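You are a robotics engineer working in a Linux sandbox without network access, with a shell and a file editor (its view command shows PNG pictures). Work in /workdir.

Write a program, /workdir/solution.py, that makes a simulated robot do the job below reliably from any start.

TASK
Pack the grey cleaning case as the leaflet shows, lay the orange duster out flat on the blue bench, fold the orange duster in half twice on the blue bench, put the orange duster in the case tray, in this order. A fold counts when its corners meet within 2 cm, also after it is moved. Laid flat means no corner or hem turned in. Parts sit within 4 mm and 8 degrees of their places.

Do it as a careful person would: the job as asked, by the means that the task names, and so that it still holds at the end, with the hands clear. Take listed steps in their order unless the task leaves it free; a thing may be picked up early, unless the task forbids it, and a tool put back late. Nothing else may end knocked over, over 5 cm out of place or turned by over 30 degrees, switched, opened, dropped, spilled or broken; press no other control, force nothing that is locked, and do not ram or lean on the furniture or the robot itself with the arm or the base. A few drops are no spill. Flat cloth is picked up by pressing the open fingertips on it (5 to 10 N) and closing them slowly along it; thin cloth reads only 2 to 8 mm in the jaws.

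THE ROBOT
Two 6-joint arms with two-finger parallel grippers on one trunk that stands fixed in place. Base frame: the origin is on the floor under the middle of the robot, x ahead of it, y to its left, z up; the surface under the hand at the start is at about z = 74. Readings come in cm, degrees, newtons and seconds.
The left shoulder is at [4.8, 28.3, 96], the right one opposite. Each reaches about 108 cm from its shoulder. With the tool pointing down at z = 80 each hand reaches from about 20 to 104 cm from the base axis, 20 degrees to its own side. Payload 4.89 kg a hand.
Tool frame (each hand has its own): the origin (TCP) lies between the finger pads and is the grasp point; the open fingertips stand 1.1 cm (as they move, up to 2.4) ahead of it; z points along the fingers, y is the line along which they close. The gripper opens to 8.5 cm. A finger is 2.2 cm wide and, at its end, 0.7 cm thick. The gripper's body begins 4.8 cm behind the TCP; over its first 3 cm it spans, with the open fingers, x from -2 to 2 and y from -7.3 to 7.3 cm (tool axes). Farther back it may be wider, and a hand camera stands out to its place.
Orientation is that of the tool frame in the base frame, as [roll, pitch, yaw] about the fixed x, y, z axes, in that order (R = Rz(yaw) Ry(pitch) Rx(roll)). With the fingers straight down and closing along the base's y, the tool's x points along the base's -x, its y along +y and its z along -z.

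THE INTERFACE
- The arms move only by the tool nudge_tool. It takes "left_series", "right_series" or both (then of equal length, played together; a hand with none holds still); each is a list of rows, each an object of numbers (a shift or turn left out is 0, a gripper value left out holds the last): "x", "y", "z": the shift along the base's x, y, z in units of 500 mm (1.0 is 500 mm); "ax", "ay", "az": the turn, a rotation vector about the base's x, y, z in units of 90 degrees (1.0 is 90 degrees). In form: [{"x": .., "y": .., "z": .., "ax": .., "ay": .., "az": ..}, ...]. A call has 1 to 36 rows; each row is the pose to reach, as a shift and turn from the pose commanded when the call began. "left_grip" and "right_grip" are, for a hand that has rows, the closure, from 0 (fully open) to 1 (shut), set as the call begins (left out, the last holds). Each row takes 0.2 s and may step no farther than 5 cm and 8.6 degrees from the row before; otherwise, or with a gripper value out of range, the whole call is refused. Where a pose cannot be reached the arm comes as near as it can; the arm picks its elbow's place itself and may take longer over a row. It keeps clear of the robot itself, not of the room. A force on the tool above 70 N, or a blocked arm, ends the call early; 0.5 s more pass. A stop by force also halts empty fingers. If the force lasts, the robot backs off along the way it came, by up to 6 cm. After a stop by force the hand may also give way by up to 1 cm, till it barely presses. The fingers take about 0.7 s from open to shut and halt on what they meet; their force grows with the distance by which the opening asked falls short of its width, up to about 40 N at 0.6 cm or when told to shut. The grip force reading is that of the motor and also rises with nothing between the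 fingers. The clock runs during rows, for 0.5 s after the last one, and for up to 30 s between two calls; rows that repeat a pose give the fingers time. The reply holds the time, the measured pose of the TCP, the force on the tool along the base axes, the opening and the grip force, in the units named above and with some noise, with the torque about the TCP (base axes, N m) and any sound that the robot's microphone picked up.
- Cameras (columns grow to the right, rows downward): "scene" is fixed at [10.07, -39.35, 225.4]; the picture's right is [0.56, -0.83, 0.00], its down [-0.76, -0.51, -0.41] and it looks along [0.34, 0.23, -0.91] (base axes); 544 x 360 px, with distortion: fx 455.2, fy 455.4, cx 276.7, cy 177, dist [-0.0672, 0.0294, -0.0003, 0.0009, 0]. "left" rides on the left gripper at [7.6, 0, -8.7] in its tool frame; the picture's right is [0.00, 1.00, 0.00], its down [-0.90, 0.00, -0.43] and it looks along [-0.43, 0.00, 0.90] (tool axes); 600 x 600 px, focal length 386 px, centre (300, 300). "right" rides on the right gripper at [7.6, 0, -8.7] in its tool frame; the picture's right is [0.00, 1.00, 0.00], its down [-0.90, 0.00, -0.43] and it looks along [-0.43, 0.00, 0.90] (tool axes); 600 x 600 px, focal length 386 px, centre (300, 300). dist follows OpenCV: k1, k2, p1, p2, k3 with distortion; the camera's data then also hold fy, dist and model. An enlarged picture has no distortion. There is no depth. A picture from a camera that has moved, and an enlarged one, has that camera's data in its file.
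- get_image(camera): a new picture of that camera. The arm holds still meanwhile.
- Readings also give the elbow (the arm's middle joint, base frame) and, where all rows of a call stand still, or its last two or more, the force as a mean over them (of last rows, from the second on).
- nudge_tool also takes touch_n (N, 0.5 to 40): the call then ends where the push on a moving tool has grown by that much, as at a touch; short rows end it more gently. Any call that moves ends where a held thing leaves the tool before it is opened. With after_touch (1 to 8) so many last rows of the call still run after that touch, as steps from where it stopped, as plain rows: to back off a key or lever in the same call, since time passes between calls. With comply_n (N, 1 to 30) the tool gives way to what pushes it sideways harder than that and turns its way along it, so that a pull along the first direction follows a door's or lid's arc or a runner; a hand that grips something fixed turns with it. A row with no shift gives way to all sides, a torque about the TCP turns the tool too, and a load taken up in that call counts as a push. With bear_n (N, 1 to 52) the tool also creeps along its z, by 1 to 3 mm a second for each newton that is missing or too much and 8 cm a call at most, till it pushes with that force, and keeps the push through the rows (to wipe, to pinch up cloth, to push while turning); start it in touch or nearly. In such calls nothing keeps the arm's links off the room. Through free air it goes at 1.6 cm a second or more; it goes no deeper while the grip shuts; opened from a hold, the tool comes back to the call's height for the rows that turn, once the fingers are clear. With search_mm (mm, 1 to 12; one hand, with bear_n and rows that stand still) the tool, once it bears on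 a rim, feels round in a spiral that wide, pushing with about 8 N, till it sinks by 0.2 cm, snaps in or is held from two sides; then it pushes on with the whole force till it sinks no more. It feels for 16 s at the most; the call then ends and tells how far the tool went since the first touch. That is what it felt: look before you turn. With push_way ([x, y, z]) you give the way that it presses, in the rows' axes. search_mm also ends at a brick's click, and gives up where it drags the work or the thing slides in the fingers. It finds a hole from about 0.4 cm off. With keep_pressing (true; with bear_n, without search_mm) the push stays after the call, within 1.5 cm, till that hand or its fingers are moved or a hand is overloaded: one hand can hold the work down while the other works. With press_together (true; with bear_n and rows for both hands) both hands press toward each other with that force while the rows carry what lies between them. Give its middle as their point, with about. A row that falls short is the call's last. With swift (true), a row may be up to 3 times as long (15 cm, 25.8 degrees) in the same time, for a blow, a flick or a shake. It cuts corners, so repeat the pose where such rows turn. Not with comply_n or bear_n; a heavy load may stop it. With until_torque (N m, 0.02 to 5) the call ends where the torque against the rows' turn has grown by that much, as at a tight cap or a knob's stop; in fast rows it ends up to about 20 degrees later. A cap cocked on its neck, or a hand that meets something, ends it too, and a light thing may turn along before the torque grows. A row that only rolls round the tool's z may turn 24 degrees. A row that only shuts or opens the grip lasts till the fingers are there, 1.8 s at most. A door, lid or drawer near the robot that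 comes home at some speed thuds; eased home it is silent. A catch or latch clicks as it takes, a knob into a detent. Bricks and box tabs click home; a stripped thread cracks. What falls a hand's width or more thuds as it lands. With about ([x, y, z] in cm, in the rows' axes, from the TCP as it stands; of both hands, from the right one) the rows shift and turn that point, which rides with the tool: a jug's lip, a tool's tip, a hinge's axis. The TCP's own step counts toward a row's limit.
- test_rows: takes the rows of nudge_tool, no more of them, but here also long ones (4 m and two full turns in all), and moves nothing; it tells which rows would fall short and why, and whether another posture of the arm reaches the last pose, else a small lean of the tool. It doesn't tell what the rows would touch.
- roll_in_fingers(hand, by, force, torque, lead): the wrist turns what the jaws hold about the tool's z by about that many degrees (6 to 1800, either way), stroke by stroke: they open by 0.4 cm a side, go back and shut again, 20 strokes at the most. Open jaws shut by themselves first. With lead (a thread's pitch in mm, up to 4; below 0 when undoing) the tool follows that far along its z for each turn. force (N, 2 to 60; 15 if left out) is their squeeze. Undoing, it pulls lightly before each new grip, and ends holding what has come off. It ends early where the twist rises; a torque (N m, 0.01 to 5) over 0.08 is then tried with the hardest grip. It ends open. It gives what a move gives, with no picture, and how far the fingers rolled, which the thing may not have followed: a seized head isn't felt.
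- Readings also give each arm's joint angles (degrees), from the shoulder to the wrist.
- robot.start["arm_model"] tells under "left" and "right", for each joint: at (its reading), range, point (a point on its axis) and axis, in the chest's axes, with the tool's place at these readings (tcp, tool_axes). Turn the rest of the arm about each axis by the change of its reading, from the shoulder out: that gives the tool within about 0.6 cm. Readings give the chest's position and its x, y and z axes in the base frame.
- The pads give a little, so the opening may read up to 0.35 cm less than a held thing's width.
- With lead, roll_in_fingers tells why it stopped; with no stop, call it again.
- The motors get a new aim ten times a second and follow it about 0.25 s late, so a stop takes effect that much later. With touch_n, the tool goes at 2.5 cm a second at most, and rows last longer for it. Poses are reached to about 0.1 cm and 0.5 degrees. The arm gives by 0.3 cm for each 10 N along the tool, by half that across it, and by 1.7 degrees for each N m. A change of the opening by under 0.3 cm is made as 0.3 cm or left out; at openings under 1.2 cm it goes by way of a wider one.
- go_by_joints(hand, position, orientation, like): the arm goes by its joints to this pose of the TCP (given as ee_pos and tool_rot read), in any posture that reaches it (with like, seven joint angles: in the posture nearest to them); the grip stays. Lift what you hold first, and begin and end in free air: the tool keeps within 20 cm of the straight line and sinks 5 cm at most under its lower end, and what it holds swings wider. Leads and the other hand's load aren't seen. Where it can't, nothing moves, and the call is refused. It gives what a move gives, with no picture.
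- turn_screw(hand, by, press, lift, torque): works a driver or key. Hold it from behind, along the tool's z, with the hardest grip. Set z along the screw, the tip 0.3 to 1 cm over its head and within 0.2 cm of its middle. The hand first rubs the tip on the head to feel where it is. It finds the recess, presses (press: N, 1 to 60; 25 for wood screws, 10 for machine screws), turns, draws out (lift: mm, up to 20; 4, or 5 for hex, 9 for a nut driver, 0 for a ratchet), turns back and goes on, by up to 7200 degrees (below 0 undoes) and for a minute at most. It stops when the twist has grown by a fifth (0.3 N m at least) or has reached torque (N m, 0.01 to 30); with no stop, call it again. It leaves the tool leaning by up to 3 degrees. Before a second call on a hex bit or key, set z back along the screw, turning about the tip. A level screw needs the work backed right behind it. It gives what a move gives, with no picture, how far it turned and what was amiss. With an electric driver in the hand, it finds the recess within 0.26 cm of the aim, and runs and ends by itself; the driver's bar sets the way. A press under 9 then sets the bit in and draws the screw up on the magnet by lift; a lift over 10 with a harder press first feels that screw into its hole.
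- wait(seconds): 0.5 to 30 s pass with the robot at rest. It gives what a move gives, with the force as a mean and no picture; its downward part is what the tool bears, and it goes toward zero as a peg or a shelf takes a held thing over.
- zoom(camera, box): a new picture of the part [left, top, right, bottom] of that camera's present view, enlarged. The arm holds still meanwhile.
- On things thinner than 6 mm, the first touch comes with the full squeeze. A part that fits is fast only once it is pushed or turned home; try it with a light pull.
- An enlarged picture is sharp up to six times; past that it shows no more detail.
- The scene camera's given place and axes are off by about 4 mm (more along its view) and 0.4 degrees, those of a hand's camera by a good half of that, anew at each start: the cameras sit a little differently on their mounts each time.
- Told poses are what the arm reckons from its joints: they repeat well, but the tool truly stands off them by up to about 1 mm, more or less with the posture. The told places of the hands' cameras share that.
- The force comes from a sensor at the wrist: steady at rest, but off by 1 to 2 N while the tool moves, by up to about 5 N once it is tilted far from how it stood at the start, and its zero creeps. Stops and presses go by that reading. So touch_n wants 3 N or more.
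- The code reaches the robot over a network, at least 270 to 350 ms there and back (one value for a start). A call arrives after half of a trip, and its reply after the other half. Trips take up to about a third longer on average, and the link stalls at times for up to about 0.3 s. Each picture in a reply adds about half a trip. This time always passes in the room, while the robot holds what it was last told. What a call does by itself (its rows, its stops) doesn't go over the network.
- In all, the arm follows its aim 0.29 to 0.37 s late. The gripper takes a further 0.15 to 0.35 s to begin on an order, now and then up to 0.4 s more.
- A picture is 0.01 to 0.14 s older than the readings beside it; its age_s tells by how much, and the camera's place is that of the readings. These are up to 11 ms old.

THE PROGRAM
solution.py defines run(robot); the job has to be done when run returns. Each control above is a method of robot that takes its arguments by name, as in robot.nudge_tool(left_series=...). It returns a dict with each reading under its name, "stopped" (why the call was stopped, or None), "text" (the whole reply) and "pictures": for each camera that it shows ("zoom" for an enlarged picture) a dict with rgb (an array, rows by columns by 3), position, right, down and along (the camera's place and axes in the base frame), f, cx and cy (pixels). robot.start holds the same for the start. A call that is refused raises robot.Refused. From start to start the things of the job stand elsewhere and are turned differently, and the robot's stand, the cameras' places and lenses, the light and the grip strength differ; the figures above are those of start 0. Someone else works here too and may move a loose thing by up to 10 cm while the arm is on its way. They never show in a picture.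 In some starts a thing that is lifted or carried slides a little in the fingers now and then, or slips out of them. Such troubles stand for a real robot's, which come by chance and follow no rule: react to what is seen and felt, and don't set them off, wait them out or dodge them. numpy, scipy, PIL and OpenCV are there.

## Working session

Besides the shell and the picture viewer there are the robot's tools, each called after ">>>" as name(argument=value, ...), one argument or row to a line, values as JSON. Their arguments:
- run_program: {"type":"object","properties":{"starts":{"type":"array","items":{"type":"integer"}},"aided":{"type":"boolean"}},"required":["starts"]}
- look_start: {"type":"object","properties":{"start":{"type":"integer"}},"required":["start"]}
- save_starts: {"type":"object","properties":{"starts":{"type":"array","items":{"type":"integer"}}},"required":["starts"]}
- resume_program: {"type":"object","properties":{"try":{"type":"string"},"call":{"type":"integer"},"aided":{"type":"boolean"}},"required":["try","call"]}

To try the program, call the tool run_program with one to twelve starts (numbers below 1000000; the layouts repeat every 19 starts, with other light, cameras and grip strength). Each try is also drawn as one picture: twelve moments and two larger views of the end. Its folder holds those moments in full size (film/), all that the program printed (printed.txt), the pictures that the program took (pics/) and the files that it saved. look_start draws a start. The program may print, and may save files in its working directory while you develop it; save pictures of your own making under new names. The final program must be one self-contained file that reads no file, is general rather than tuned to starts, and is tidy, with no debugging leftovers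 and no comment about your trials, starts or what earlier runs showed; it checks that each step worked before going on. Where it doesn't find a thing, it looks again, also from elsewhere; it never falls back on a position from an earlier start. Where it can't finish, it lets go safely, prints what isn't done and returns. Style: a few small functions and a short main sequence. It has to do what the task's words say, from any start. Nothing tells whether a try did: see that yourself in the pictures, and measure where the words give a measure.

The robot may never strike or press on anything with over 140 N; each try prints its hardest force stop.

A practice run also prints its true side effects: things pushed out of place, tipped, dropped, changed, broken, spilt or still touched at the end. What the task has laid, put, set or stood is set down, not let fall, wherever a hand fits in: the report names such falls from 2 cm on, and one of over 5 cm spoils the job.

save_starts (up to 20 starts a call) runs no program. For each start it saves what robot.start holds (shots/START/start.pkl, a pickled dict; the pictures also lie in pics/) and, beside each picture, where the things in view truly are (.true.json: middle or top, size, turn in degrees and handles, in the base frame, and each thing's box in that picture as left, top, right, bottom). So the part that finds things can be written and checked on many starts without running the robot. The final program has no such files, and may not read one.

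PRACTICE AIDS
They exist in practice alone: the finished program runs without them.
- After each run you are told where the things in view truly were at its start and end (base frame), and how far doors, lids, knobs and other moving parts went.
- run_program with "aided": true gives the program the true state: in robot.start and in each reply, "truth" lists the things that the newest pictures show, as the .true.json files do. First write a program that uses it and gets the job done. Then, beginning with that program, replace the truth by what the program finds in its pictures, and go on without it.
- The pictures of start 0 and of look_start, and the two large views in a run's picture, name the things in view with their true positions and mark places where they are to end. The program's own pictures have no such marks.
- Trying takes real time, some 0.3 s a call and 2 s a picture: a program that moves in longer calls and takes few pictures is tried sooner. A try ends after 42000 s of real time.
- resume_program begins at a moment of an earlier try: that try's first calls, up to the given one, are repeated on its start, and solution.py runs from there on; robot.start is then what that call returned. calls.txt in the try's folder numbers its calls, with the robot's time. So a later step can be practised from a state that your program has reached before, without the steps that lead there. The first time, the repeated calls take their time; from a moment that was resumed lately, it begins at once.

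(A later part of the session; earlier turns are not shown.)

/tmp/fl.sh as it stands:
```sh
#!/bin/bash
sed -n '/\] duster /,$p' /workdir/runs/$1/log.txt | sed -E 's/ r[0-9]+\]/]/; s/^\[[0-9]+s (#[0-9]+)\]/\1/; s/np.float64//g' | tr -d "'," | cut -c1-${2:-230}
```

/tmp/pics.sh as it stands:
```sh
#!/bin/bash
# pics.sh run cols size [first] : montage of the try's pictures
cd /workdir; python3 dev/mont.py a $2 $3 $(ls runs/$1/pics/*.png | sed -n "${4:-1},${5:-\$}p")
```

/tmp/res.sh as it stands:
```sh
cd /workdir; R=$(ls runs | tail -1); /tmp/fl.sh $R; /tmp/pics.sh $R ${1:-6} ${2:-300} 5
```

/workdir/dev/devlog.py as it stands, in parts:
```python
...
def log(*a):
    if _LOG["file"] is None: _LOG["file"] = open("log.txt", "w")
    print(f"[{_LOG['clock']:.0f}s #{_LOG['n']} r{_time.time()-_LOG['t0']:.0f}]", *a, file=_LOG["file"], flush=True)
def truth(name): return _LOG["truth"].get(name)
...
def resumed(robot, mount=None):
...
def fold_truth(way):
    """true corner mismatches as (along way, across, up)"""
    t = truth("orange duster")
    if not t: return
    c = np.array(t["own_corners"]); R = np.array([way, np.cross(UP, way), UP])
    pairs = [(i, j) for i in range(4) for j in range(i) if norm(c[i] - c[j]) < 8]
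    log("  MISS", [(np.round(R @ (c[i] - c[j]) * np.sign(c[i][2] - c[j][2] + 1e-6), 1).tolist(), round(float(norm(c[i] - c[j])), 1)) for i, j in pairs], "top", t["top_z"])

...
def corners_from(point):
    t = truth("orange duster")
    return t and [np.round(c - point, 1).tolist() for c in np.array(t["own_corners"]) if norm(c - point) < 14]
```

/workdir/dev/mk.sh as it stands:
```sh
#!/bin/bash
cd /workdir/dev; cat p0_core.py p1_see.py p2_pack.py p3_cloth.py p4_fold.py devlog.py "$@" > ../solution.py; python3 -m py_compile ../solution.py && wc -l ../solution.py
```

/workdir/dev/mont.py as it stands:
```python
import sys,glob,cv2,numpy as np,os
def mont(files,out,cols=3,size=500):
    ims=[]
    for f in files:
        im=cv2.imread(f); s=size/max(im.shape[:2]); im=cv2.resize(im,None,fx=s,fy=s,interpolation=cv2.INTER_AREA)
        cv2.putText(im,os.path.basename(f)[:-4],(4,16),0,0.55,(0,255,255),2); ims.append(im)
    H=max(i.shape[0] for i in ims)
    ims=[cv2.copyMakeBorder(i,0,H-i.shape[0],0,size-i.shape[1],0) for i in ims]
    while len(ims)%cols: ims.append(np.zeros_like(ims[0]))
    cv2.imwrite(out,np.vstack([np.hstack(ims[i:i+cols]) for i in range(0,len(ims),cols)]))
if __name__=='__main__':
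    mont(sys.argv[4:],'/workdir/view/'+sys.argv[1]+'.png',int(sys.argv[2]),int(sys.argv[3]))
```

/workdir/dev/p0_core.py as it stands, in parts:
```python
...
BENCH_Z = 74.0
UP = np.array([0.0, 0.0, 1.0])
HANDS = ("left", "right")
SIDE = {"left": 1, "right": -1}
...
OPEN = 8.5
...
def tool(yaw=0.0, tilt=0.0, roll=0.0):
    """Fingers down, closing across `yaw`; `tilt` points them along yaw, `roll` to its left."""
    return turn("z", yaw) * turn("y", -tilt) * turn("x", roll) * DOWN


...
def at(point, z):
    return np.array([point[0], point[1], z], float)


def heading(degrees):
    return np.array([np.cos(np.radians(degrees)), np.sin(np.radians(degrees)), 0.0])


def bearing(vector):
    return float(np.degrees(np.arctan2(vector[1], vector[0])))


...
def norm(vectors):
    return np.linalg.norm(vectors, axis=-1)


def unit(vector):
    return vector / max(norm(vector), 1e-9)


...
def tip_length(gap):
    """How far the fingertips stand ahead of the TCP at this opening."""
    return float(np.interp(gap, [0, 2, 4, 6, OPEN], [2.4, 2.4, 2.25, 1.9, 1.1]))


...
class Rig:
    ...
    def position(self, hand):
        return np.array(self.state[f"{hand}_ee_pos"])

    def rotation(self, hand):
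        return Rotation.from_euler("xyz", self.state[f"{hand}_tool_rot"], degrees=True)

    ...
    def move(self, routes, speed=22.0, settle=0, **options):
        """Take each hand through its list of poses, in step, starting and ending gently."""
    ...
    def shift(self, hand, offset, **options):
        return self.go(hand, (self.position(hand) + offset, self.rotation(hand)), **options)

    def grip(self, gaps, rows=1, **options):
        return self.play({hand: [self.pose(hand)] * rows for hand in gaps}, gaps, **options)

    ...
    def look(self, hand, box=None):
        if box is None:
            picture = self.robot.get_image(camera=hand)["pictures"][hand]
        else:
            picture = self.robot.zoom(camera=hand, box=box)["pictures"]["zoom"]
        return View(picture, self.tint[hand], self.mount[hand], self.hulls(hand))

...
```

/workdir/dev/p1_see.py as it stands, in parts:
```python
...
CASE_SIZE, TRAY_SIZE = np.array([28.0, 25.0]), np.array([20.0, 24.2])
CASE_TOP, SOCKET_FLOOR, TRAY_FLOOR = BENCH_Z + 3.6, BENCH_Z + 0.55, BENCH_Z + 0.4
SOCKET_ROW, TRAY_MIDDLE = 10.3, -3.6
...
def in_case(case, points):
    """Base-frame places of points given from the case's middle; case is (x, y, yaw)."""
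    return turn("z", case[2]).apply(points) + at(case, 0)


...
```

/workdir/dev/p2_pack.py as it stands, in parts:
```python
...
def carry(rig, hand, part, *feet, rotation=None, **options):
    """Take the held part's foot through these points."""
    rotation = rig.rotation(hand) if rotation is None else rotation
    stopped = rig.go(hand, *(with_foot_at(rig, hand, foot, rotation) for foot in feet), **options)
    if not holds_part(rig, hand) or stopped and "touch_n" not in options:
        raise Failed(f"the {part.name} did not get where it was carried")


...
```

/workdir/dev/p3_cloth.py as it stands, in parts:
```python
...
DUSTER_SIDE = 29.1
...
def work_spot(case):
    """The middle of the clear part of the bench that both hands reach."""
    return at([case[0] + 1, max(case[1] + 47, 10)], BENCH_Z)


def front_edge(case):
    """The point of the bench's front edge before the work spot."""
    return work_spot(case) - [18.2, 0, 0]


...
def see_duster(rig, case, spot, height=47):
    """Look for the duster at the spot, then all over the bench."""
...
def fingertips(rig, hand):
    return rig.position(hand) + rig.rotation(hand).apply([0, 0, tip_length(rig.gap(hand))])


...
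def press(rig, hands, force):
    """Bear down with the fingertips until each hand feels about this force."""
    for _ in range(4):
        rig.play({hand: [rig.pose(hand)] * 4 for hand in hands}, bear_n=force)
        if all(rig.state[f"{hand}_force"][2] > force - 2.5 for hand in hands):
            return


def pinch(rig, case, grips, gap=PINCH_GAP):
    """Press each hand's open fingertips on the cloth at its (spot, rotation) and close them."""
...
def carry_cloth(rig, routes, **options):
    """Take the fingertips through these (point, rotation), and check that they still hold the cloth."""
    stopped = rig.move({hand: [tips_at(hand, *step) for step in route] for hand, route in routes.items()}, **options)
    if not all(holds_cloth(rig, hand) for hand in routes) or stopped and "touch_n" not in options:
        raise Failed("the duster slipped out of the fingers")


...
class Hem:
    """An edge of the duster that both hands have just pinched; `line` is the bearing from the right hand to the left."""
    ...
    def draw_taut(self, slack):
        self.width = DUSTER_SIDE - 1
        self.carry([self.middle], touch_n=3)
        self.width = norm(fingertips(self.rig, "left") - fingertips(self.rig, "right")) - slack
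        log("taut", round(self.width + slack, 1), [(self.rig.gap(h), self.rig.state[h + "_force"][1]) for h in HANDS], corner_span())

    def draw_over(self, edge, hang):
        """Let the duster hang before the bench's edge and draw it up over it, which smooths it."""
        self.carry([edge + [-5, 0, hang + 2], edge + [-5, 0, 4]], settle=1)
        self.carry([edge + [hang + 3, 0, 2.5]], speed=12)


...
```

View /workdir/view/a.png

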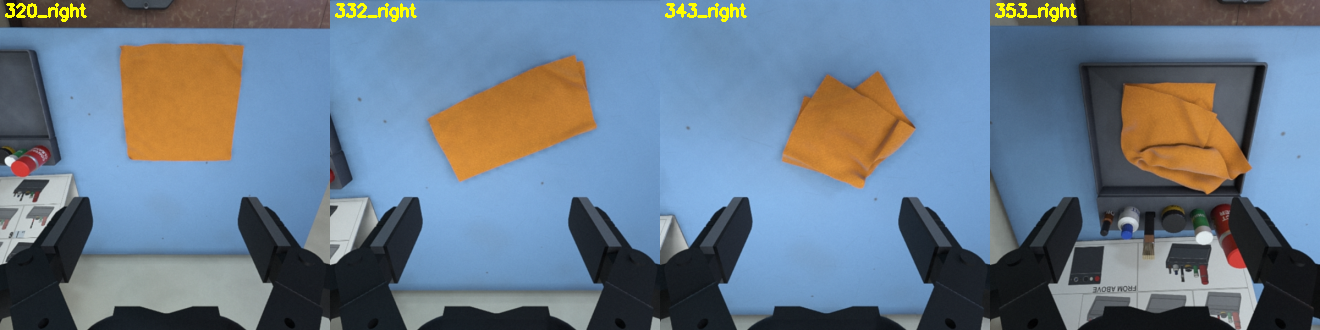

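```bash
cd /workdir/dev; cat > x5.py <<'EOF'

def run(robot):
    rig = resumed(robot, [0.08, -0.011, -0.168, 0.229, 0.14, 0.066]); case = np.array([58.33, -33.54, 0])
    duster = see_duster(rig, case, work_spot(case))
    def corners():
        rig.look("left"); rig.look("right")
        c = np.array(truth("orange duster")["own_corners"])
        return {h: sorted(c[np.argsort(-SIDE[h] * c[:, 1])[:2]], key=lambda p: p[0]) for h in HANDS}
    for offs, gap in (((0, 0), 4), ((0.5, -0.5), 4), ((-1.0, 1.0), 4), ((-0.5, 0.5), 6), ((0, 0), 6)):
        c = corners()
        grips = {h: (at((c[h][0] + c[h][1]) / 2 + [o, -1.8 * SIDE[h], 0], BENCH_Z + 0.2), tool(-90 * SIDE[h], 5)) for h, o in zip(HANDS, offs)}
        log("before", {h: round(float(norm(c[h][0] - c[h][1])), 1) for h in HANDS})
        routes = {h: [(s + z * UP - r.apply([0, 0, tip_length(gap)]), r) for z in (6, 1)] for h, (s, r) in grips.items()}
        rig.move(routes, gaps=dict.fromkeys(HANDS, gap), settle=1)
        press(rig, HANDS, 8)
        rig.grip(dict.fromkeys(HANDS, 0), rows=3, bear_n=8)
        g0 = [(rig.gap(h), rig.state[f"{h}_gripper_force"]) for h in HANDS]
        weak = [h for h in HANDS if rig.state[f"{h}_gripper_force"] < 20]
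        if weak:
            rig.grip({h: rig.gap(h) + 0.35 for h in weak}); rig.grip(dict.fromkeys(weak, 0))
        c = corners()
        log(offs, gap, g0, [(rig.gap(h), round(fingertips(rig, h)[0] - c[h][0][0], 1), round(c[h][1][0] - fingertips(rig, h)[0], 1)) for h in HANDS])
        press(rig, HANDS, 5)
        rig.grip(dict.fromkeys(HANDS, gap + 2), rows=4, bear_n=5)
        rig.move({h: [(rig.position(h) + 8 * UP, rig.rotation(h))] for h in HANDS})
EOF
./mk.sh x5.py
```

```text
1468 ../solution.py
```

>>> resume_program(
  try="008_start3",
  call=267,
  aided=true,
)

```text
start 3: the program ran to its end; ended at 821 s after 69 calls; force stops 0; side effects: none; picture: runs/028_start3/film.png
truly, at the start (base frame, cm): contact cleaner can middle [49.1, 33.6, 80.2], turned -89.0 degrees; swab tube middle [44.9, 0.9, 78.4], turned 133.0 degrees; polish jar middle [57.0, 7.4, 76.7], turned 74.0 degrees; dusting brush middle [56.8, 24.8, 74.8], turned -117.0 degrees; spirit bottle middle [50.3, 40.6, 78.1], turned 8.0 degrees; dial oil vial middle [51.6, 16.1, 77.9], turned -91.0 degrees; orange duster middle [69.6, 23.5, 76.1], its own corners [[65.3, 21.3, 74.1], [71.4, 15.5, 74.1], [63.8, 23.5, 74.7], [72.0, 34.8, 74.1]], 23% lying open; blue bench top [74.8, -3.5, 74.0], turned -90.0 degrees; case tray top [54.7, -34.0, 74.4], turned -90.0 degrees; grey cleaning case middle [58.3, -34.0, 75.8], turned -90.0 degrees; leaflet middle [87.1, -39.0, 87.3], turned -87.0 degrees
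truly, at the end (base frame, cm): contact cleaner can middle [68.6, -24.0, 80.8], turned 57.0 degrees; swab tube middle [68.5, -28.4, 79.0], turned 123.0 degrees; polish jar middle [68.6, -32.8, 77.4], turned 76.0 degrees; dusting brush middle [68.6, -36.9, 80.7], turned -90.0 degrees; spirit bottle middle [68.6, -40.4, 78.7], turned 8.0 degrees; dial oil vial middle [68.6, -44.1, 78.5], turned 79.0 degrees; orange duster middle [58.1, 12.9, 74.4], its own corners [[45.5, -1.9, 74.1], [70.9, 0.5, 75.3], [68.9, 28.6, 74.4], [45.8, 26.6, 74.3]], 84% lying open; blue bench top [74.8, -3.5, 74.0], turned -90.0 degrees; case tray top [54.7, -33.6, 74.4], turned -90.0 degrees; grey cleaning case middle [58.3, -33.6, 75.8], turned -90.0 degrees
```

```bash
cd /workdir; R=$(ls runs | tail -1); /tmp/fl.sh $R; python3 dev/mont.py a 5 330 $(ls runs/$R/pics/*.png | sed -n '7,$p' | awk 'NR%4==1 || NR%4==2' | head -10)
```

```text
#4 duster 837 sides [28.2 27.9 27.8 28.6] [40.1 39.4] (open 0.98 z [0.1 1.4 0.5 0.3] 1.4)
#6 before {left: 28.6 right: 27.6}
#14 (0 0) 4 [(0.39 5.9) (0.39 6.1)] [(0.24 (12.6) (12.7)) (0.24 (12.7) (12.2))]
#19 before {left: 27.8 right: 28.0}
#27 (0.5 -0.5) 4 [(0.45 6.4) (0.24 8.7)] [(0.24 (12.8) (12.7)) (0.21 (12.8) (12.2))]
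#32 before {left: 27.9 right: 27.8}
#40 (-1.0 1.0) 4 [(0.24 3.5) (0.27 6.1)] [(0.15 (11.1) (11.3)) (0.21 (12.9) (12.0))]
#45 before {left: 24.2 right: 27.9}
#53 (-0.5 0.5) 6 [(0.39 3.5) (0.24 30.8)] [(0.33 (8.8) (14.0)) (0.24 (11.4) (10.6))]
#58 before {left: 24.5 right: 26.1}
#66 (0 0) 6 [(0.27 12.8) (0.24 30.9)] [(0.24 (9.6) (11.2)) (0.24 (9.9) (10.6))]
```

View /workdir/view/a.png

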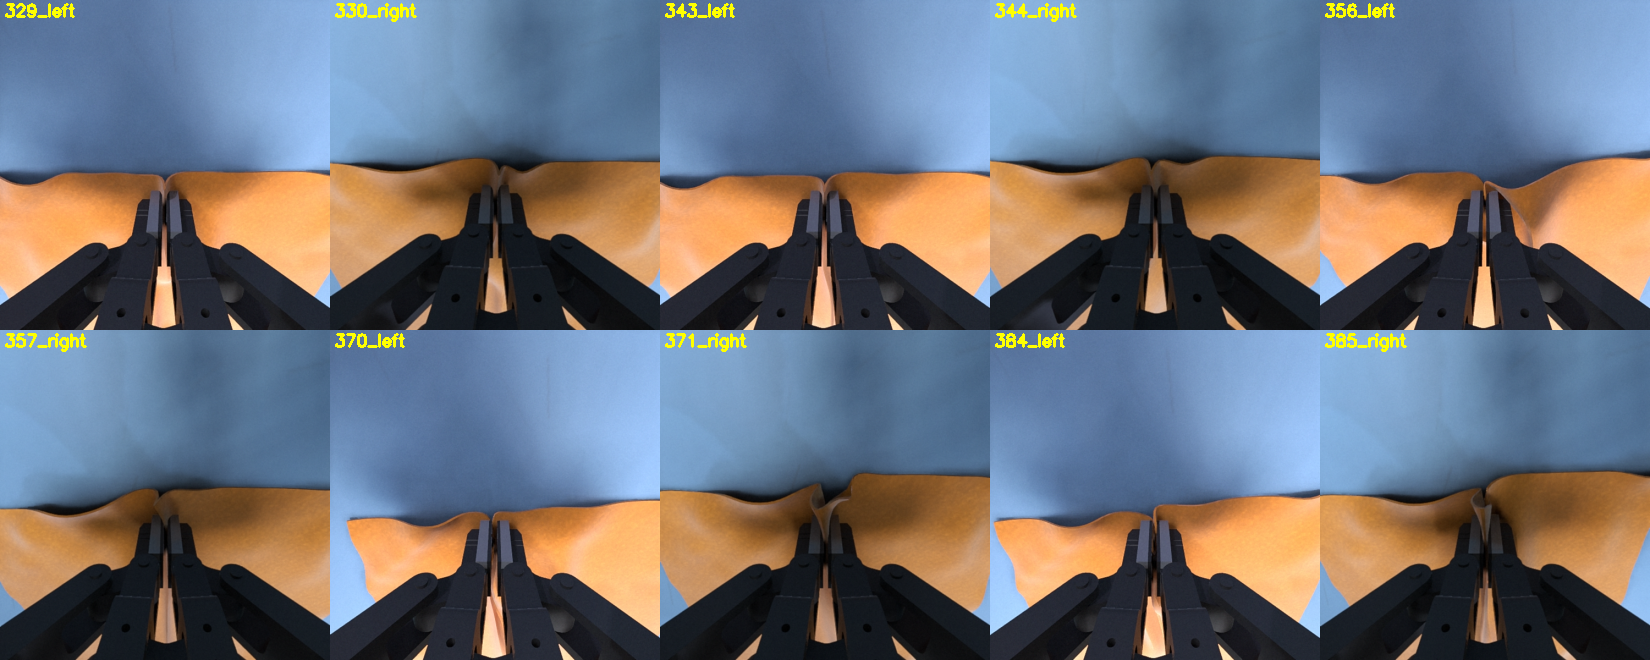

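```bash
cd /workdir/dev; cp p4_fold.py old_edge2.txt; cat > p4_fold.py <<'EOF'


# ---------------------------------------------------------------- folding

OPT = dict(side=1.8, gap=4.0, tilt=35, open=2.0, depth=4.4, sgap=4.5)


def side_middles(duster, toward):
    """The middles of the side that faces this way and of the opposite one."""
    middles = (duster.corners + np.roll(duster.corners, -1, axis=0)) / 2
    return np.roll(middles, -np.argmax(middles @ toward), axis=0)[::2]


def lay_down(rig, hands):
    rig.grip(dict.fromkeys(hands, OPT["open"]), rows=2)
    rig.move({hand: [(rig.position(hand) + rig.rotation(hand).apply([0, 0, -4]) + lift * UP, rig.rotation(hand)) for lift in (0, 8)] for hand in hands})


def fold(rig, case, duster, toward):
    """Lift the duster by its middle line, the left hand's end this way, and lay both halves down together."""
    ends = side_middles(duster, toward)
    across, hang = unit(ends[0] - ends[1]), DUSTER_SIDE / 2 - 1.5
    wide = norm(ends[0] - ends[1]) > 0.75 * DUSTER_SIDE
    pinch(rig, case, {hand: (end - OPT["side"] * SIDE[hand] * across, tool(bearing(-SIDE[hand] * across), 0 if wide else 10))
                      for hand, end in zip(HANDS, ends)}, OPT["gap"])
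    hem, edge = Hem(rig), front_edge(case)
    hem.carry([at(hem.middle, BENCH_Z + hang + 2)], speed=14)
    if wide:
        hem.draw_taut(0.4)
    else:
        hem.carry([hem.middle], 90)
    rig.look("left"); fold_truth(heading(180))
    hem.draw_over(edge, hang)
    hem.carry([hem.middle + [1, 0, -1.2]], tilts=OPT["tilt"], settle=1)
    rig.look("left"); rig.look("right"); fold_truth(heading(180))
    lay_down(rig, HANDS)


def stow(rig, case, duster):
    """Take the folded duster by its last crease and draw it over the tray's near wall into the tray."""
    far, near = side_middles(duster, heading(0))
    way, hang = unit(far - near), DUSTER_SIDE / 2 - OPT["depth"]
    spot = far - (OPT["depth"] - OPT["sgap"] / 2) * way
    rotation = tool(bearing(way) + 90)
    pinch(rig, case, {"right": (spot, rotation)}, OPT["sgap"])
    wall = TRAY_MIDDLE - TRAY_SIZE[0] / 2
    route = [(spot - 0.5 * hang * way + (hang + 7) * UP, rotation)]
    route += [(in_case(case, [wall + x, 0, z]), tool(90 + case[2]))
              for x, z in ((-5, CASE_TOP + hang + 3), (-5, CASE_TOP + 4), (hang, CASE_TOP + 2))]
    carry_cloth(rig, {"right": route[:2]}, settle=1)
    rig.look("right"); fold_truth(heading(180)); log(rig.gap("right"))
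    route += [(in_case(case, [wall + hang + 4, 0, TRAY_FLOOR + 1.5]), tool(90 + case[2], 0, OPT["roll"]))]
    carry_cloth(rig, {"right": route[2:]}, speed=12, settle=1)
    rig.look("right"); fold_truth(heading(180))
    OPT["open"] = 3.5
    lay_down(rig, ["right"])
OPT["roll"] = 0
EOF
cat > x3.py <<'EOF'

def run(robot):
    rig = resumed(robot, [0.08, -0.011, -0.168, 0.229, 0.14, 0.066]); case = np.array([58.33, -33.54, 0])
    duster = see_duster(rig, case, work_spot(case))
    fold(rig, case, duster, heading(90))
    duster = see_duster(rig, case, work_spot(case) - [8, 0, 0], 38); fold_truth(heading(180))
    fold(rig, case, duster, heading(180))
    duster = see_duster(rig, case, duster.centre, 28); fold_truth(heading(180))
    stow(rig, case, duster)
    duster = see_duster(rig, case, in_case(case, [TRAY_MIDDLE, 0, TRAY_FLOOR]), 28); fold_truth(heading(180))
EOF
./mk.sh x3.py
```

```text
1435 ../solution.py
```

>>> resume_program(
  try="008_start3",
  call=267,
  aided=true,
)

```text
start 3: the program ran to its end; ended at 818 s after 54 calls; force stops 0; side effects: none; picture: runs/029_start3/film.png
truly, at the start (base frame, cm): contact cleaner can middle [49.1, 33.6, 80.2], turned -89.0 degrees; swab tube middle [44.9, 0.9, 78.4], turned 133.0 degrees; polish jar middle [57.0, 7.4, 76.7], turned 74.0 degrees; dusting brush middle [56.8, 24.8, 74.8], turned -117.0 degrees; spirit bottle middle [50.3, 40.6, 78.1], turned 8.0 degrees; dial oil vial middle [51.6, 16.1, 77.9], turned -91.0 degrees; orange duster middle [69.6, 23.5, 76.1], its own corners [[65.3, 21.3, 74.1], [71.4, 15.5, 74.1], [63.8, 23.5, 74.7], [72.0, 34.8, 74.1]], 23% lying open; blue bench top [74.8, -3.5, 74.0], turned -90.0 degrees; case tray top [54.7, -34.0, 74.4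], turned -90.0 degrees; grey cleaning case middle [58.3, -34.0, 75.8], turned -90.0 degrees; leaflet middle [87.1, -39.0, 87.3], turned -87.0 degrees
truly, at the end (base frame, cm): contact cleaner can middle [68.6, -24.0, 80.8], turned 57.0 degrees; swab tube middle [68.5, -28.4, 79.0], turned 123.0 degrees; polish jar middle [68.6, -32.8, 77.4], turned 76.0 degrees; dusting brush middle [68.6, -36.9, 80.7], turned -90.0 degrees; spirit bottle middle [68.6, -40.4, 78.7], turned 8.0 degrees; dial oil vial middle [68.6, -44.1, 78.5], turned 79.0 degrees; orange duster middle [53.5, -33.7, 74.9], its own corners [[48.1, -24.7, 74.5], [45.3, -28.0, 74.7], [45.8, -28.7, 75.0], [45.6, -28.7, 74.8]], 29% lying open; blue bench top [74.8, -3.5, 74.0], turned -90.0 degrees; case tray top [54.7, -33.6, 74.4], turned -90.0 degrees; grey cleaning case middle [58.3, -33.6, 75.8], turned -90.0 degrees; leaflet middle [87.1, -39.0, 87.3], turned -87.0 degrees
```

```bash
/tmp/res.sh 6 280
```

```text
#4 duster 837 sides [28.2 27.9 27.8 28.6] [40.1 39.4] (open 0.98 z [0.1 1.4 0.5 0.3] 1.4)
#8 pinched {left: ([57.7 24.8] 0.24 30.6 False) right: ([57.6 0.2] 0.24 30.4 False)}
#10 taut 25.4 [(0.24 -0.8) (0.24 2.8)] 3.5
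#11   MISS [([-2.8 -1.4 1.2] 3.4) ([1.5 0.5 0.1] 1.6)] top 90.3
#16   MISS [([0.4 0.2 0.1] 0.5) ([0.4 0.7 0.7] 1.1)] top 76.5
#22 duster 440 sides [29.  14.8 29.8 14.2] [32.8 32.8] (open 0.52 z [0.2 0.1 0.1 0.8] 1.4)
#22   MISS [([0.4 0.2 0.1] 0.5) ([0.4 0.7 0.7] 1.1)] top 75.4
#28 pinched {left: ([47.4 13.5] 0.33 25.4 True) right: ([58.3 13.3] 0.45 30.7 False)}
#31   MISS [([-0.9 1.8 0.3] 2.0) ([0.6 -0.5 0.4] 0.9) ([-0.3 1.3 0.7] 1.5) ([-1.4 0.4 0.3] 1.5) ([-0.5 -1.4 0.0] 1.5) ([-0.8 -0.1 0.7] 1.1)] top 90.5
#36   MISS [([0.7 -1.8 0.6] 2.0) ([0.2 -0.5 0.5] 0.7) ([0.5 -1.3 0.1] 1.4) ([1.3 0.1 0.8] 1.5) ([0.6 1.9 0.2] 2.0) ([1.1 0.6 0.3] 1.3)] top 76.5
#42 duster 228 sides [14.4 14.9 15.  14.6] [20.6 21. ] (open 0.26 z [0.9 0.3 0.4 0.1] 2.1)
#42   MISS [([0.7 -1.9 0.6] 2.1) ([0.2 -0.5 0.5] 0.7) ([0.5 -1.4 0.1] 1.5) ([1.3 0.1 0.8] 1.5) ([0.6 2.0 0.2] 2.1) ([1.1 0.6 0.3] 1.3)] top 76.1
#45 pinched {right: ([57.8 13.9] 0.36 30.8 False)}
#47   MISS [([0.4 -4.0 1.9] 4.4) ([0.5 -2.8 2.9] 4.1) ([0.1 1.2 1.0] 1.6) ([1.2 -3.9 3.3] 5.2) ([0.8 0.1 1.4] 1.6) ([0.7 -1.1 0.4] 1.4)] top 93.1
#47 0.33
#49   MISS [([2.7 3.3 0.2] 4.3) ([2.3 4.0 0.5] 4.6) ([-0.4 0.7 0.3] 0.9) ([2.5 4.0 0.3] 4.7) ([-0.2 0.7 0.1] 0.7) ([-0.2 -0.0 0.2] 0.3)] top 79.5
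#54 duster 263 sides [15.8 15.6 14.4 15.4] [22.1 21.2] (open 0.29 z [0.5 0.7 1.0 0.8] 3.1)
#54   MISS [([2.8 3.3 0.2] 4.3) ([2.3 4.0 0.5] 4.6) ([-0.5 0.7 0.3] 0.9) ([2.5 4.0 0.3] 4.7) ([-0.3 0.7 0.1] 0.8) ([-0.2 -0.0 0.2] 0.3)] top 77.1
```

View /workdir/view/a.png

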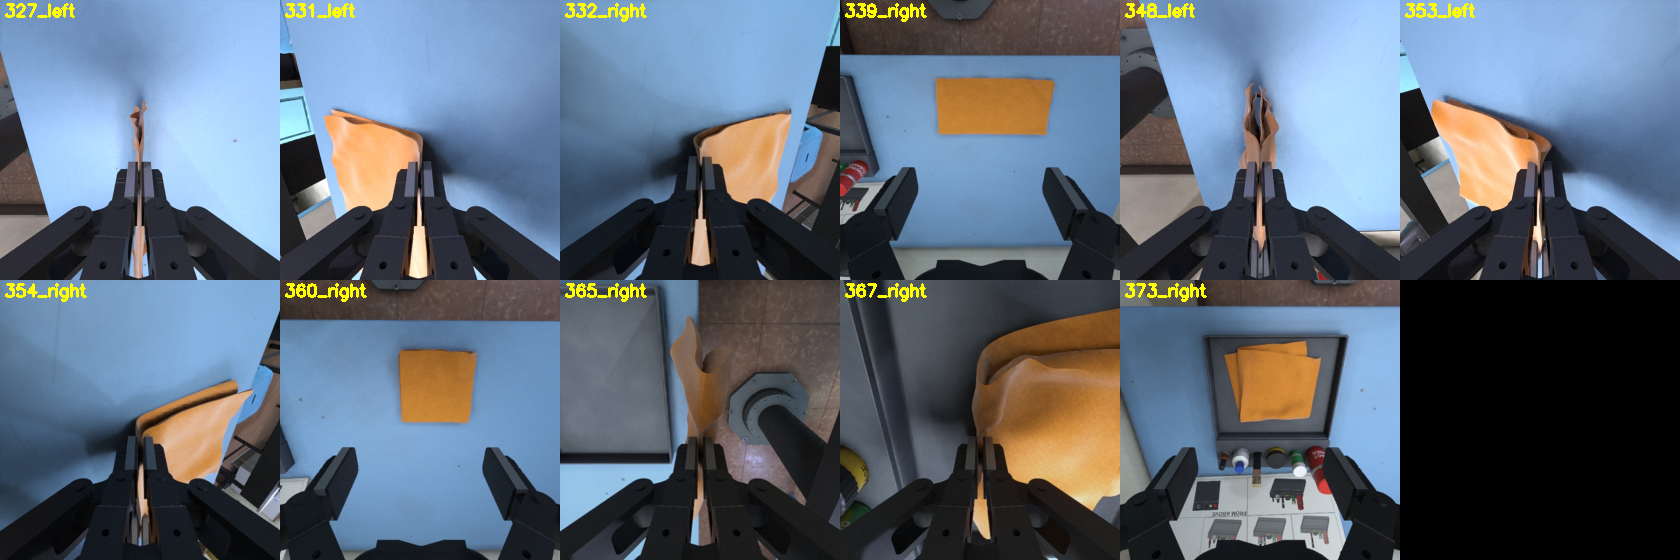

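```bash
cd /workdir; python3 - <<'EOF'
import json,numpy as np,cv2
last=None
for l in open('runs/029_start3/truth.jsonl'):
    n,t=json.loads(l)
    for k in t:
        if k['name']=='orange duster' and k['own_corners']!=last:
            last=k['own_corners']
            if n in (4,16,22,31,36,42): print(n,last,k['corners'])
ims=[cv2.imread('runs/029_start3/pics/'+f) for f in ('339_right.png','353_left.png','354_right.png','360_right.png')]
c=[ims[0][130:330,160:460],ims[1][180:480,0:400],ims[2][180:480,200:600],ims[3][120:330,190:430]]
cv2.imwrite('view/a.png',np.hstack([cv2.resize(i,(int(i.shape[1]*330/i.shape[0]),330),interpolation=cv2.INTER_CUBIC) for i in c]))
EOF
```

```text
31 [[52.1, 20.8, 75.8], [53.0, 19.0, 76.1], [52.7, 20.3, 75.4], [53.5, 20.4, 76.1]] [[49.2, 7.4, 76.1], [54.9, 6.9, 77.2], [54.4, 20.5, 86.1], [51.8, 21.4, 86.1]]
36 [[44.8, 21.1, 74.9], [45.5, 19.3, 74.3], [45.0, 20.6, 74.4], [46.1, 21.2, 74.1]] [[44.8, 21.1, 74.9], [44.8, 7.1, 76.2], [58.7, 6.7, 76.4], [58.8, 21.5, 76.0]]
```

View /workdir/view/a.png

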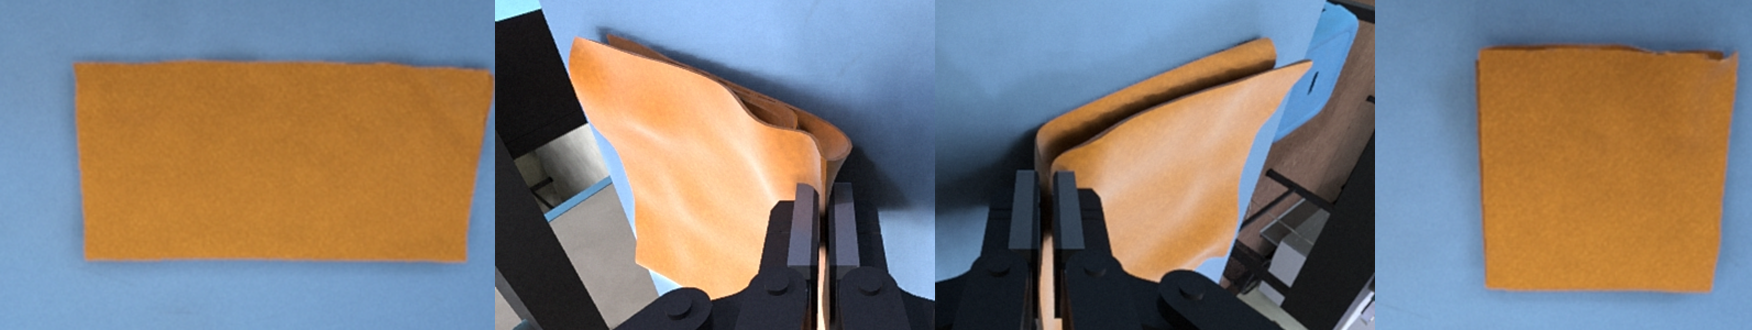

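```bash
cd /workdir/dev; python3 - <<'EOF'
s=open('p3_cloth.py').read()
s=s.replace('''    def draw_over(self, edge, hang):
        """Let the duster hang before the bench's edge and draw it up over it, which smooths it."""
        self.carry([edge + [-5, 0, hang + 2], edge + [-5, 0, 4]], settle=1)
        self.carry([edge + [hang + 3, 0, 2.5]], speed=12)
''','''    def draw_over(self, edge, hang, tilt=0):
        """Let the duster hang before the bench's edge and draw it up over it, which smooths it."""
        self.carry([edge + [-4, 0, hang + 2], edge + [-4, 0, 4]], tilts=[0, tilt / 2], settle=1)
        self.carry([edge + [4, 0, 2.2], edge + [hang + 3, 0, 1.8]], tilts=tilt, speed=12)
''')
open('p3_cloth.py','w').write(s)
s=open('p4_fold.py').read()
s=s.replace('''    hem.draw_over(edge, hang)
    hem.carry([hem.middle + [1, 0, -1.2]], tilts=OPT["tilt"], settle=1)
''','''    hem.draw_over(edge, hang, OPT["tilt"])
''').replace("tilt=35","tilt=50").replace("depth=4.4, sgap=4.5","sgap=7.0")
s=s[:s.index("def stow")]+'''def stow(rig, case, duster):
    """Pinch the folded duster up by its middle and set it down in the tray."""
    left, right = side_middles(duster, heading(90))
    across = unit(left - right)
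    spot, yaw = right + 8.3 * across - 1.0 * np.cross(across, UP), bearing(across) - 90
    pinch(rig, case, {"right": (spot, tool(yaw))}, OPT["sgap"])
    carry_cloth(rig, {"right": [(spot + 10 * UP, tool(yaw))]}, speed=10, settle=1)
    rig.look("right"); fold_truth(heading(180)); log(rig.gap("right"), corners_from(fingertips(rig, "right")))
    end = in_case(case, [TRAY_MIDDLE - 1, 1, TRAY_FLOOR])
    carry_cloth(rig, {"right": [(end + height * UP, tool(case[2])) for height in (10, 1)]}, speed=14, settle=1)
    rig.look("right"); fold_truth(heading(180))
    press(rig, ["right"], 5)
    rig.grip({"right": OPEN}, rows=5, bear_n=5)
    rig.shift("right", 10 * UP)
'''
open('p4_fold.py','w').write(s)
EOF
./mk.sh x3.py
```

```text
1429 ../solution.py
```

>>> resume_program(
  try="008_start3",
  call=267,
  aided=true,
)

```text
start 3: the program ran to its end; ended at 810 s after 53 calls; force stops 0; side effects: none; picture: runs/030_start3/film.png
truly, at the start (base frame, cm): contact cleaner can middle [49.1, 33.6, 80.2], turned -89.0 degrees; swab tube middle [44.9, 0.9, 78.4], turned 133.0 degrees; polish jar middle [57.0, 7.4, 76.7], turned 74.0 degrees; dusting brush middle [56.8, 24.8, 74.8], turned -117.0 degrees; spirit bottle middle [50.3, 40.6, 78.1], turned 8.0 degrees; dial oil vial middle [51.6, 16.1, 77.9], turned -91.0 degrees; orange duster middle [69.6, 23.5, 76.1], its own corners [[65.3, 21.3, 74.1], [71.4, 15.5, 74.1], [63.8, 23.5, 74.7], [72.0, 34.8, 74.1]], 23% lying open; blue bench top [74.8, -3.5, 74.0], turned -90.0 degrees; case tray top [54.7, -34.0, 74.4], turned -90.0 degrees; grey cleaning case middle [58.3, -34.0, 75.8], turned -90.0 degrees; leaflet middle [87.1, -39.0, 87.3], turned -87.0 degrees
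truly, at the end (base frame, cm): contact cleaner can middle [68.6, -24.0, 80.8], turned 57.0 degrees; swab tube middle [68.5, -28.4, 79.0], turned 123.0 degrees; polish jar middle [68.6, -32.8, 77.4], turned 76.0 degrees; dusting brush middle [68.6, -36.9, 80.7], turned -90.0 degrees; spirit bottle middle [68.6, -40.5, 78.7], turned 8.0 degrees; dial oil vial middle [68.6, -44.1, 78.5], turned 79.0 degrees; orange duster middle [53.1, -33.9, 75.8], its own corners [[47.9, -26.4, 74.5], [43.7, -33.3, 77.8], [43.4, -32.9, 77.7], [51.2, -31.1, 74.5]], 23% lying open; blue bench top [74.8, -3.5, 74.0], turned -90.0 degrees; case tray top [54.7, -33.6, 74.4], turned -90.0 degrees; grey cleaning case middle [58.3, -33.6, 75.8], turned -90.0 degrees; leaflet middle [87.1, -39.0, 87.3], turned -87.0 degrees
```

```bash
/tmp/res.sh 6 280
```

```text
#4 duster 837 sides [28.2 27.9 27.8 28.6] [40.1 39.4] (open 0.98 z [0.1 1.4 0.5 0.3] 1.4)
#8 pinched {left: ([57.7 24.8] 0.24 30.6 False) right: ([57.6 0.2] 0.24 30.7 False)}
#10 taut 25.3 [(0.24 -1.7) (0.24 2.8)] 27.5
#11   MISS [([-2.8 -1.5 1.2] 3.4) ([1.4 0.5 0.1] 1.5)] top 90.2
#15   MISS [([-0.5 0.3 0.1] 0.6) ([-0.3 0.5 0.8] 1.0)] top 76.7
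#21 duster 429 sides [28.8 14.3 29.4 14.5] [32.4 32.4] (open 0.53 z [0.2 0.1 0.1 0.9] 1.0)
#21   MISS [([-0.4 0.3 0.1] 0.5) ([-0.3 0.5 0.8] 1.0)] top 75.0
#27 pinched {left: ([46.4 13.4] 0.24 27.2 True) right: ([57.1 13.2] 0.36 22.0 True)}
#30   MISS [([1.4 -5.1 2.5] 5.8) ([-6.4 -2.7 0.0] 6.9) ([0.8 -1.3 0.3] 1.6) ([0.6 -3.8 2.2] 4.4)] top 90.6
#34   MISS [([-0.0 0.3 0.1] 0.3) ([0.6 1.2 0.2] 1.4)] top 76.9
#40 duster 254 sides [17.2 14.1 13.8 13.6] [20.1 21.3] (open 0.31 z [0.1 0.2 0.1 0.3] 2.7)
#40   MISS [([-0.1 0.3 0.1] 0.3) ([0.6 1.2 0.2] 1.4)] top 76.7
#43 pinched {right: ([51.2 13.9] 0.63 25.1 False)}
#45   MISS [([5.7 1.5 0.2] 5.9) ([6.0 0.4 0.2] 6.0) ([0.3 -1.1 0.0] 1.1) ([0.3 -1.6 2.5] 3.0) ([6.0 -0.1 2.7] 6.6) ([6.3 -1.2 2.7] 7.0)] top 86.8
#45 0.6 [[-3.3 3.4 -4.9] [-9.0 1.9 -4.7] [-9.3 3.0 -4.7] [-3.0 1.8 -7.4]]
#47   MISS [([4.2 4.5 3.1] 6.9) ([4.7 3.8 3.4] 6.9) ([0.5 -0.7 0.3] 0.9) ([-2.7 2.5 0.0] 3.7) ([6.9 2.0 3.1] 7.8)] top 78.6
#53 duster 214 sides [12.8 14.2 11.3 13.8] [17.6 19.3] (open 0.23 z [0.5 3.8 3.7 0.5] 4.7)
#53   MISS [([-0.3 0.4 0.1] 0.5) ([-3.3 4.7 0.0] 5.7)] top 78.7
```

View /workdir/view/a.png

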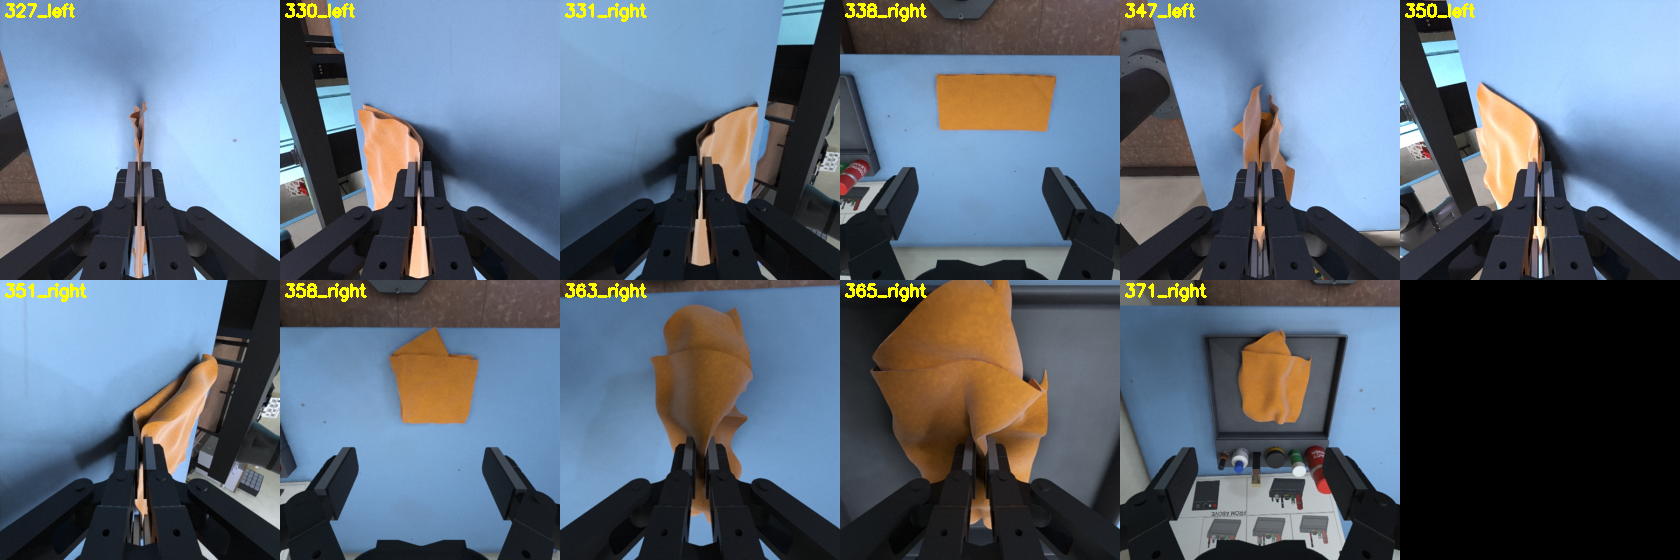

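```bash
cd /workdir; grep -h "pinched\|gap\|clamped" runs/0{13,14,19,20,23,24,25,26,27}_start3/log.txt | cut -c1-170; grep -n "def pinch" -A22 runs/020_start3/solution.py | cut -c1-160 | head -30; tail -25 runs/020_start3/solution.py | cut -c1-200; grep -n "" runs/030_start3/calls.txt | sed -n '336,346p' | cut -c1-150
```

```text
[710s #8 r31] pinched {'left': ([47.6, 24.4], 0.24), 'right': ([47.7, 0.2], 0.27)} [[74.29, 8.5], [74.23, 7.4]]
[749s #26 r109] pinched {'left': ([60.6, 27.0], 0.36), 'right': ([51.0, 22.8], 0.27)} [[74.27, 7.4], [74.23, 9.0]]
[710s #8 r25] pinched {'left': ([57.7, 24.6], 0.21), 'right': ([57.6, 0.4], 0.51)} [[74.27, 8.4], [74.11, 6.5]]
[742s #19 r82] pinched {'left': ([64.5, 15.2], 0.39), 'right': ([55.0, 11.1], 0.24)} [[74.3, 7.2], [74.27, 7.4]]
[772s #29 r151] pinched {'right': ([65.2, 12.1], 1.05)} [[74.25, 6.2]]
[704s #8 r19] pinched {'left': ([45.1, 21.9], 0.24, 30.9, False), 'right': ([45.2, 2.7], 0.24, 30.4, False)}
[756s #32 r195] pinched {'left': ([64.1, 27.0], 0.36, 19.2, True), 'right': ([54.2, 23.5], 0.36, 30.5, True)}
[800s #53 r354] pinched {'right': ([57.7, 8.9], 0.24, 30.2, True)}
[704s #8 r20] pinched {'left': ([45.1, 21.9], 0.36, 31.0, False), 'right': ([45.2, 2.7], 0.24, 30.7, False)}
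[752s #28 r204] pinched {'left': ([69.2, 27.9], 0.33, 31.3, False), 'right': ([59.7, 23.8], 0.33, 31.1, True)}
[794s #49 r414] pinched {'right': ([53.8, 8.6], 0.69, 18.8, True)}
[802s #51 r466] gap 0.63
[714s #10 r45] clamped [(0.21, 28.4, True), (0.21, 26.3, True)] [[45.3, 24.6, 74.2], [45.3, 0.1, 74.2]]
[755s #31 r94] clamped [(0.0, 25.2, False), (0.0, 25.2, False)] [[69.1, 0.6, 77.2], [60.9, 0.1, 76.2]]
[712s #12 r31] pinched {'left': ([45.5, 24.0], 0.21, 30.8, True), 'right': ([45.6, 0.6], 0.21, 30.8, False)}
[706s #8 r19] clamped [(0.21, 31.2, False), (0.21, 30.7, False)] [[45.3, 24.7, 74.2], [45.3, 0.0, 74.2]]
[754s #27 r101] clamped [(0.36, 30.7, False), (0.75, 23.7, False)] [[46.7, 2.8, 74.4], [57.2, 2.0, 74.2]]
[804s #46 r261] clamped [(0.84, 22.0, False), (0.63, 16.4, True)] [[45.4, 17.2, 74.7], [46.1, 7.7, 74.6]]
[715s #10 r41] clamped [(0.24, 31.2, True), (0.24, 30.7, True)]
[765s #29 r154] clamped [(0.21, 23.0, True), (0.09, 31.1, True)]
[807s #45 r228] clamped [(0.27, 30.9, False), (0.27, 30.5, False)]
[858s #64 r403] clamped [(0.48, 31.1, True), (0.24, 30.9, True)]
[912s #84 r609] clamped [(0.39, 31.6, True), (0.24, 31.0, True)]
[968s #103 r795] clamped [(0.45, 30.6, False), (0.27, 14.6, True)]
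[1013s #120 r917] clamped [(0.45, 31.3, False), (0.36, 30.4, False)]
[1058s #138 r1025] clamped [(0.0, 22.4, False), (0.0, 24.9, False)]
[716s #11 r66] pinched {'left': ([47.1, 25.0], 0.24, 30.5, True), 'right': ([47.2, -0.7], 0.24, 30.8, True)}
[765s #30 r219] pinched {'left': ([45.3, 4.0], 0.39, 30.7, False), 'right': ([55.1, 2.5], 0.36, 31.0, False)}
[817s #48 r402] pinched {'left': ([44.2, 17.9], 0.27, 29.6, True), 'right': ([45.4, 7.3], 0.24, 30.8, True)}
1126:def pinch(rig, case, grips, gap=PINCH_GAP):
1127-    """Press each hand's open fingertips on the cloth at its (spot, rotation) and close them."""
1128-    routes = {hand: [(spot + height * UP - rotation.apply([0, 0, tip_length(gap)]), rotation) for height in (22, 9, 1)]
1129-              for hand, (spot, rotation) in grips.items()}
1130-    rig.move({hand: routes.get(hand, [parked(hand, case)] * 3) for hand in HANDS}, gaps=dict.fromkeys(grips, gap), settle=1)
1131-    if any(norm(rig.position(hand) - routes[hand][-1][0]) > 1.5 for hand in grips):
1132-        raise Failed("the hands do not get to the duster")
1133-    press(rig, grips, 8)
1134-    paths = {}
1135-    for hand, (spot, rotation) in grips.items():
1136-        inward = unit(np.mean([other for other, _ in grips.values()], axis=0) - spot)
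1137-        give = gap / 2 * abs(inward @ rotation.apply([0, 1, 0])) * inward
1138-        paths[hand] = [(rig.position(hand) + give, rig.rotation(hand))] * 3
1139-    rig.play(paths, dict.fromkeys(grips, 0), bear_n=8)
1140-    weak = [hand for hand in grips if rig.state[f"{hand}_gripper_force"] < 20]
1141-    if weak:
1142-        rig.grip({hand: rig.gap(hand) + 0.35 for hand in weak})
1143-        rig.grip(dict.fromkeys(weak, 0))
1144-    log("pinched", {h: (np.round(s[:2], 1).tolist(), rig.gap(h), rig.state[h + "_gripper_force"], h in weak) for h, (s, y) in grips.items()})
1145-    if not all(holds_cloth(rig, hand) for hand in grips):
1146-        raise Failed("the fingers did not pick up the duster")
1147-
1148-
    spy.start = start
    rig = Rig(spy)
    if mount is not None: rig.mount["right"] = np.array(mount)
    return rig

def fold_truth(way):
    """true corner mismatches as (along way, across, up)"""
    t = truth("orange duster")
    if not t: return
    c = np.array(t["own_corners"]); R = np.array([way, np.cross(UP, way), UP])
    pairs = [(i, j) for i in range(4) for j in range(i) if norm(c[i] - c[j]) < 8]
    log("  MISS", [(np.round(R @ (c[i] - c[j]) * np.sign(c[i][2] - c[j][2] + 1e-6), 1).tolist(), round(float(norm(c[i] - c[j])), 1)) for i, j in pairs], "top", t["top_z"])


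def run(robot):
    rig = resumed(robot, [0.08, -0.011, -0.168, 0.229, 0.14, 0.066]); case = np.array([58.33, -33.54, 0])
    duster = see_duster(rig, case, work_spot(case))
    OPT.update(grip="hem", inset=4.3, side=1.5, land=1.6, extra=0.7, stretch=0.5)
    fold(rig, case, duster, heading(180), heading(200))
    duster = see_duster(rig, case, work_spot(case), 32); fold_truth(heading(200))
    OPT.update(grip="square", inset=4.3, side=1.8, land=4.8, extra=0, stretch=0, stow_inset=5.8, stow_side=2.5, stow_gap=6.5)
    fold(rig, case, duster, heading(110), heading(180))
    duster = see_duster(rig, case, work_spot(case), 25); fold_truth(heading(180))
    stow(rig, case, duster, heading(225))
    duster = see_duster(rig, case, in_case(case, [TRAY_MIDDLE, 0, TRAY_FLOOR]), 25); fold_truth(heading(-45))
```

```bash
cd /workdir/dev; grep -n "" ../runs/030_start3/calls.txt | sed -n '335,341p' | cut -c1-120; python3 - <<'EOF'
s=open('p3_cloth.py').read()
s=s.replace('press(rig, grips, 8)','press(rig, grips, OPT["force"])').replace('dict.fromkeys(grips, 0), bear_n=8)','dict.fromkeys(grips, 0), bear_n=OPT["force"])')
open('p3_cloth.py','w').write(s)
s=open('p4_fold.py').read()
s=s.replace("OPT = dict(","OPT = dict(force=8, lean=10, ").replace("0 if wide else 10","0 if wide else OPT['lean']")
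s=s.replace('''    hem, edge = Hem(rig), front_edge(case)
''','''    hem, edge = Hem(rig), front_edge(case)
    rig.look("left"); log(corners_all())
''')
open('p4_fold.py','w').write(s)
open('devlog.py','a').write('''
def corners_all():
    t = truth("orange duster")
    return t and np.round(np.array(t["own_corners"]) - [0, 0, 74], 1).tolist()
''')
EOF
cat > x6.py <<'EOF'

def run(robot):
    rig = resumed(robot, [0.08, -0.011, -0.168, 0.229, 0.14, 0.066]); case = np.array([58.33, -33.54, 0])
    duster = see_duster(rig, case, work_spot(case) - [8, 0, 0], 38); log(corners_all())
    OPT.update(V1)
    fold(rig, case, duster, heading(180))
    duster = see_duster(rig, case, duster.centre, 28); fold_truth(heading(180))
    OPT.update(V2)
    stow(rig, case, duster)
    duster = see_duster(rig, case, in_case(case, [TRAY_MIDDLE, 0, TRAY_FLOOR]), 28); fold_truth(heading(180))
EOF
echo 'V1, V2 = dict(gap=6.5, force=8), dict(sgap=7, force=8)' > v.py; ./mk.sh x6.py v.py
```

```text
1435 ../solution.py
```

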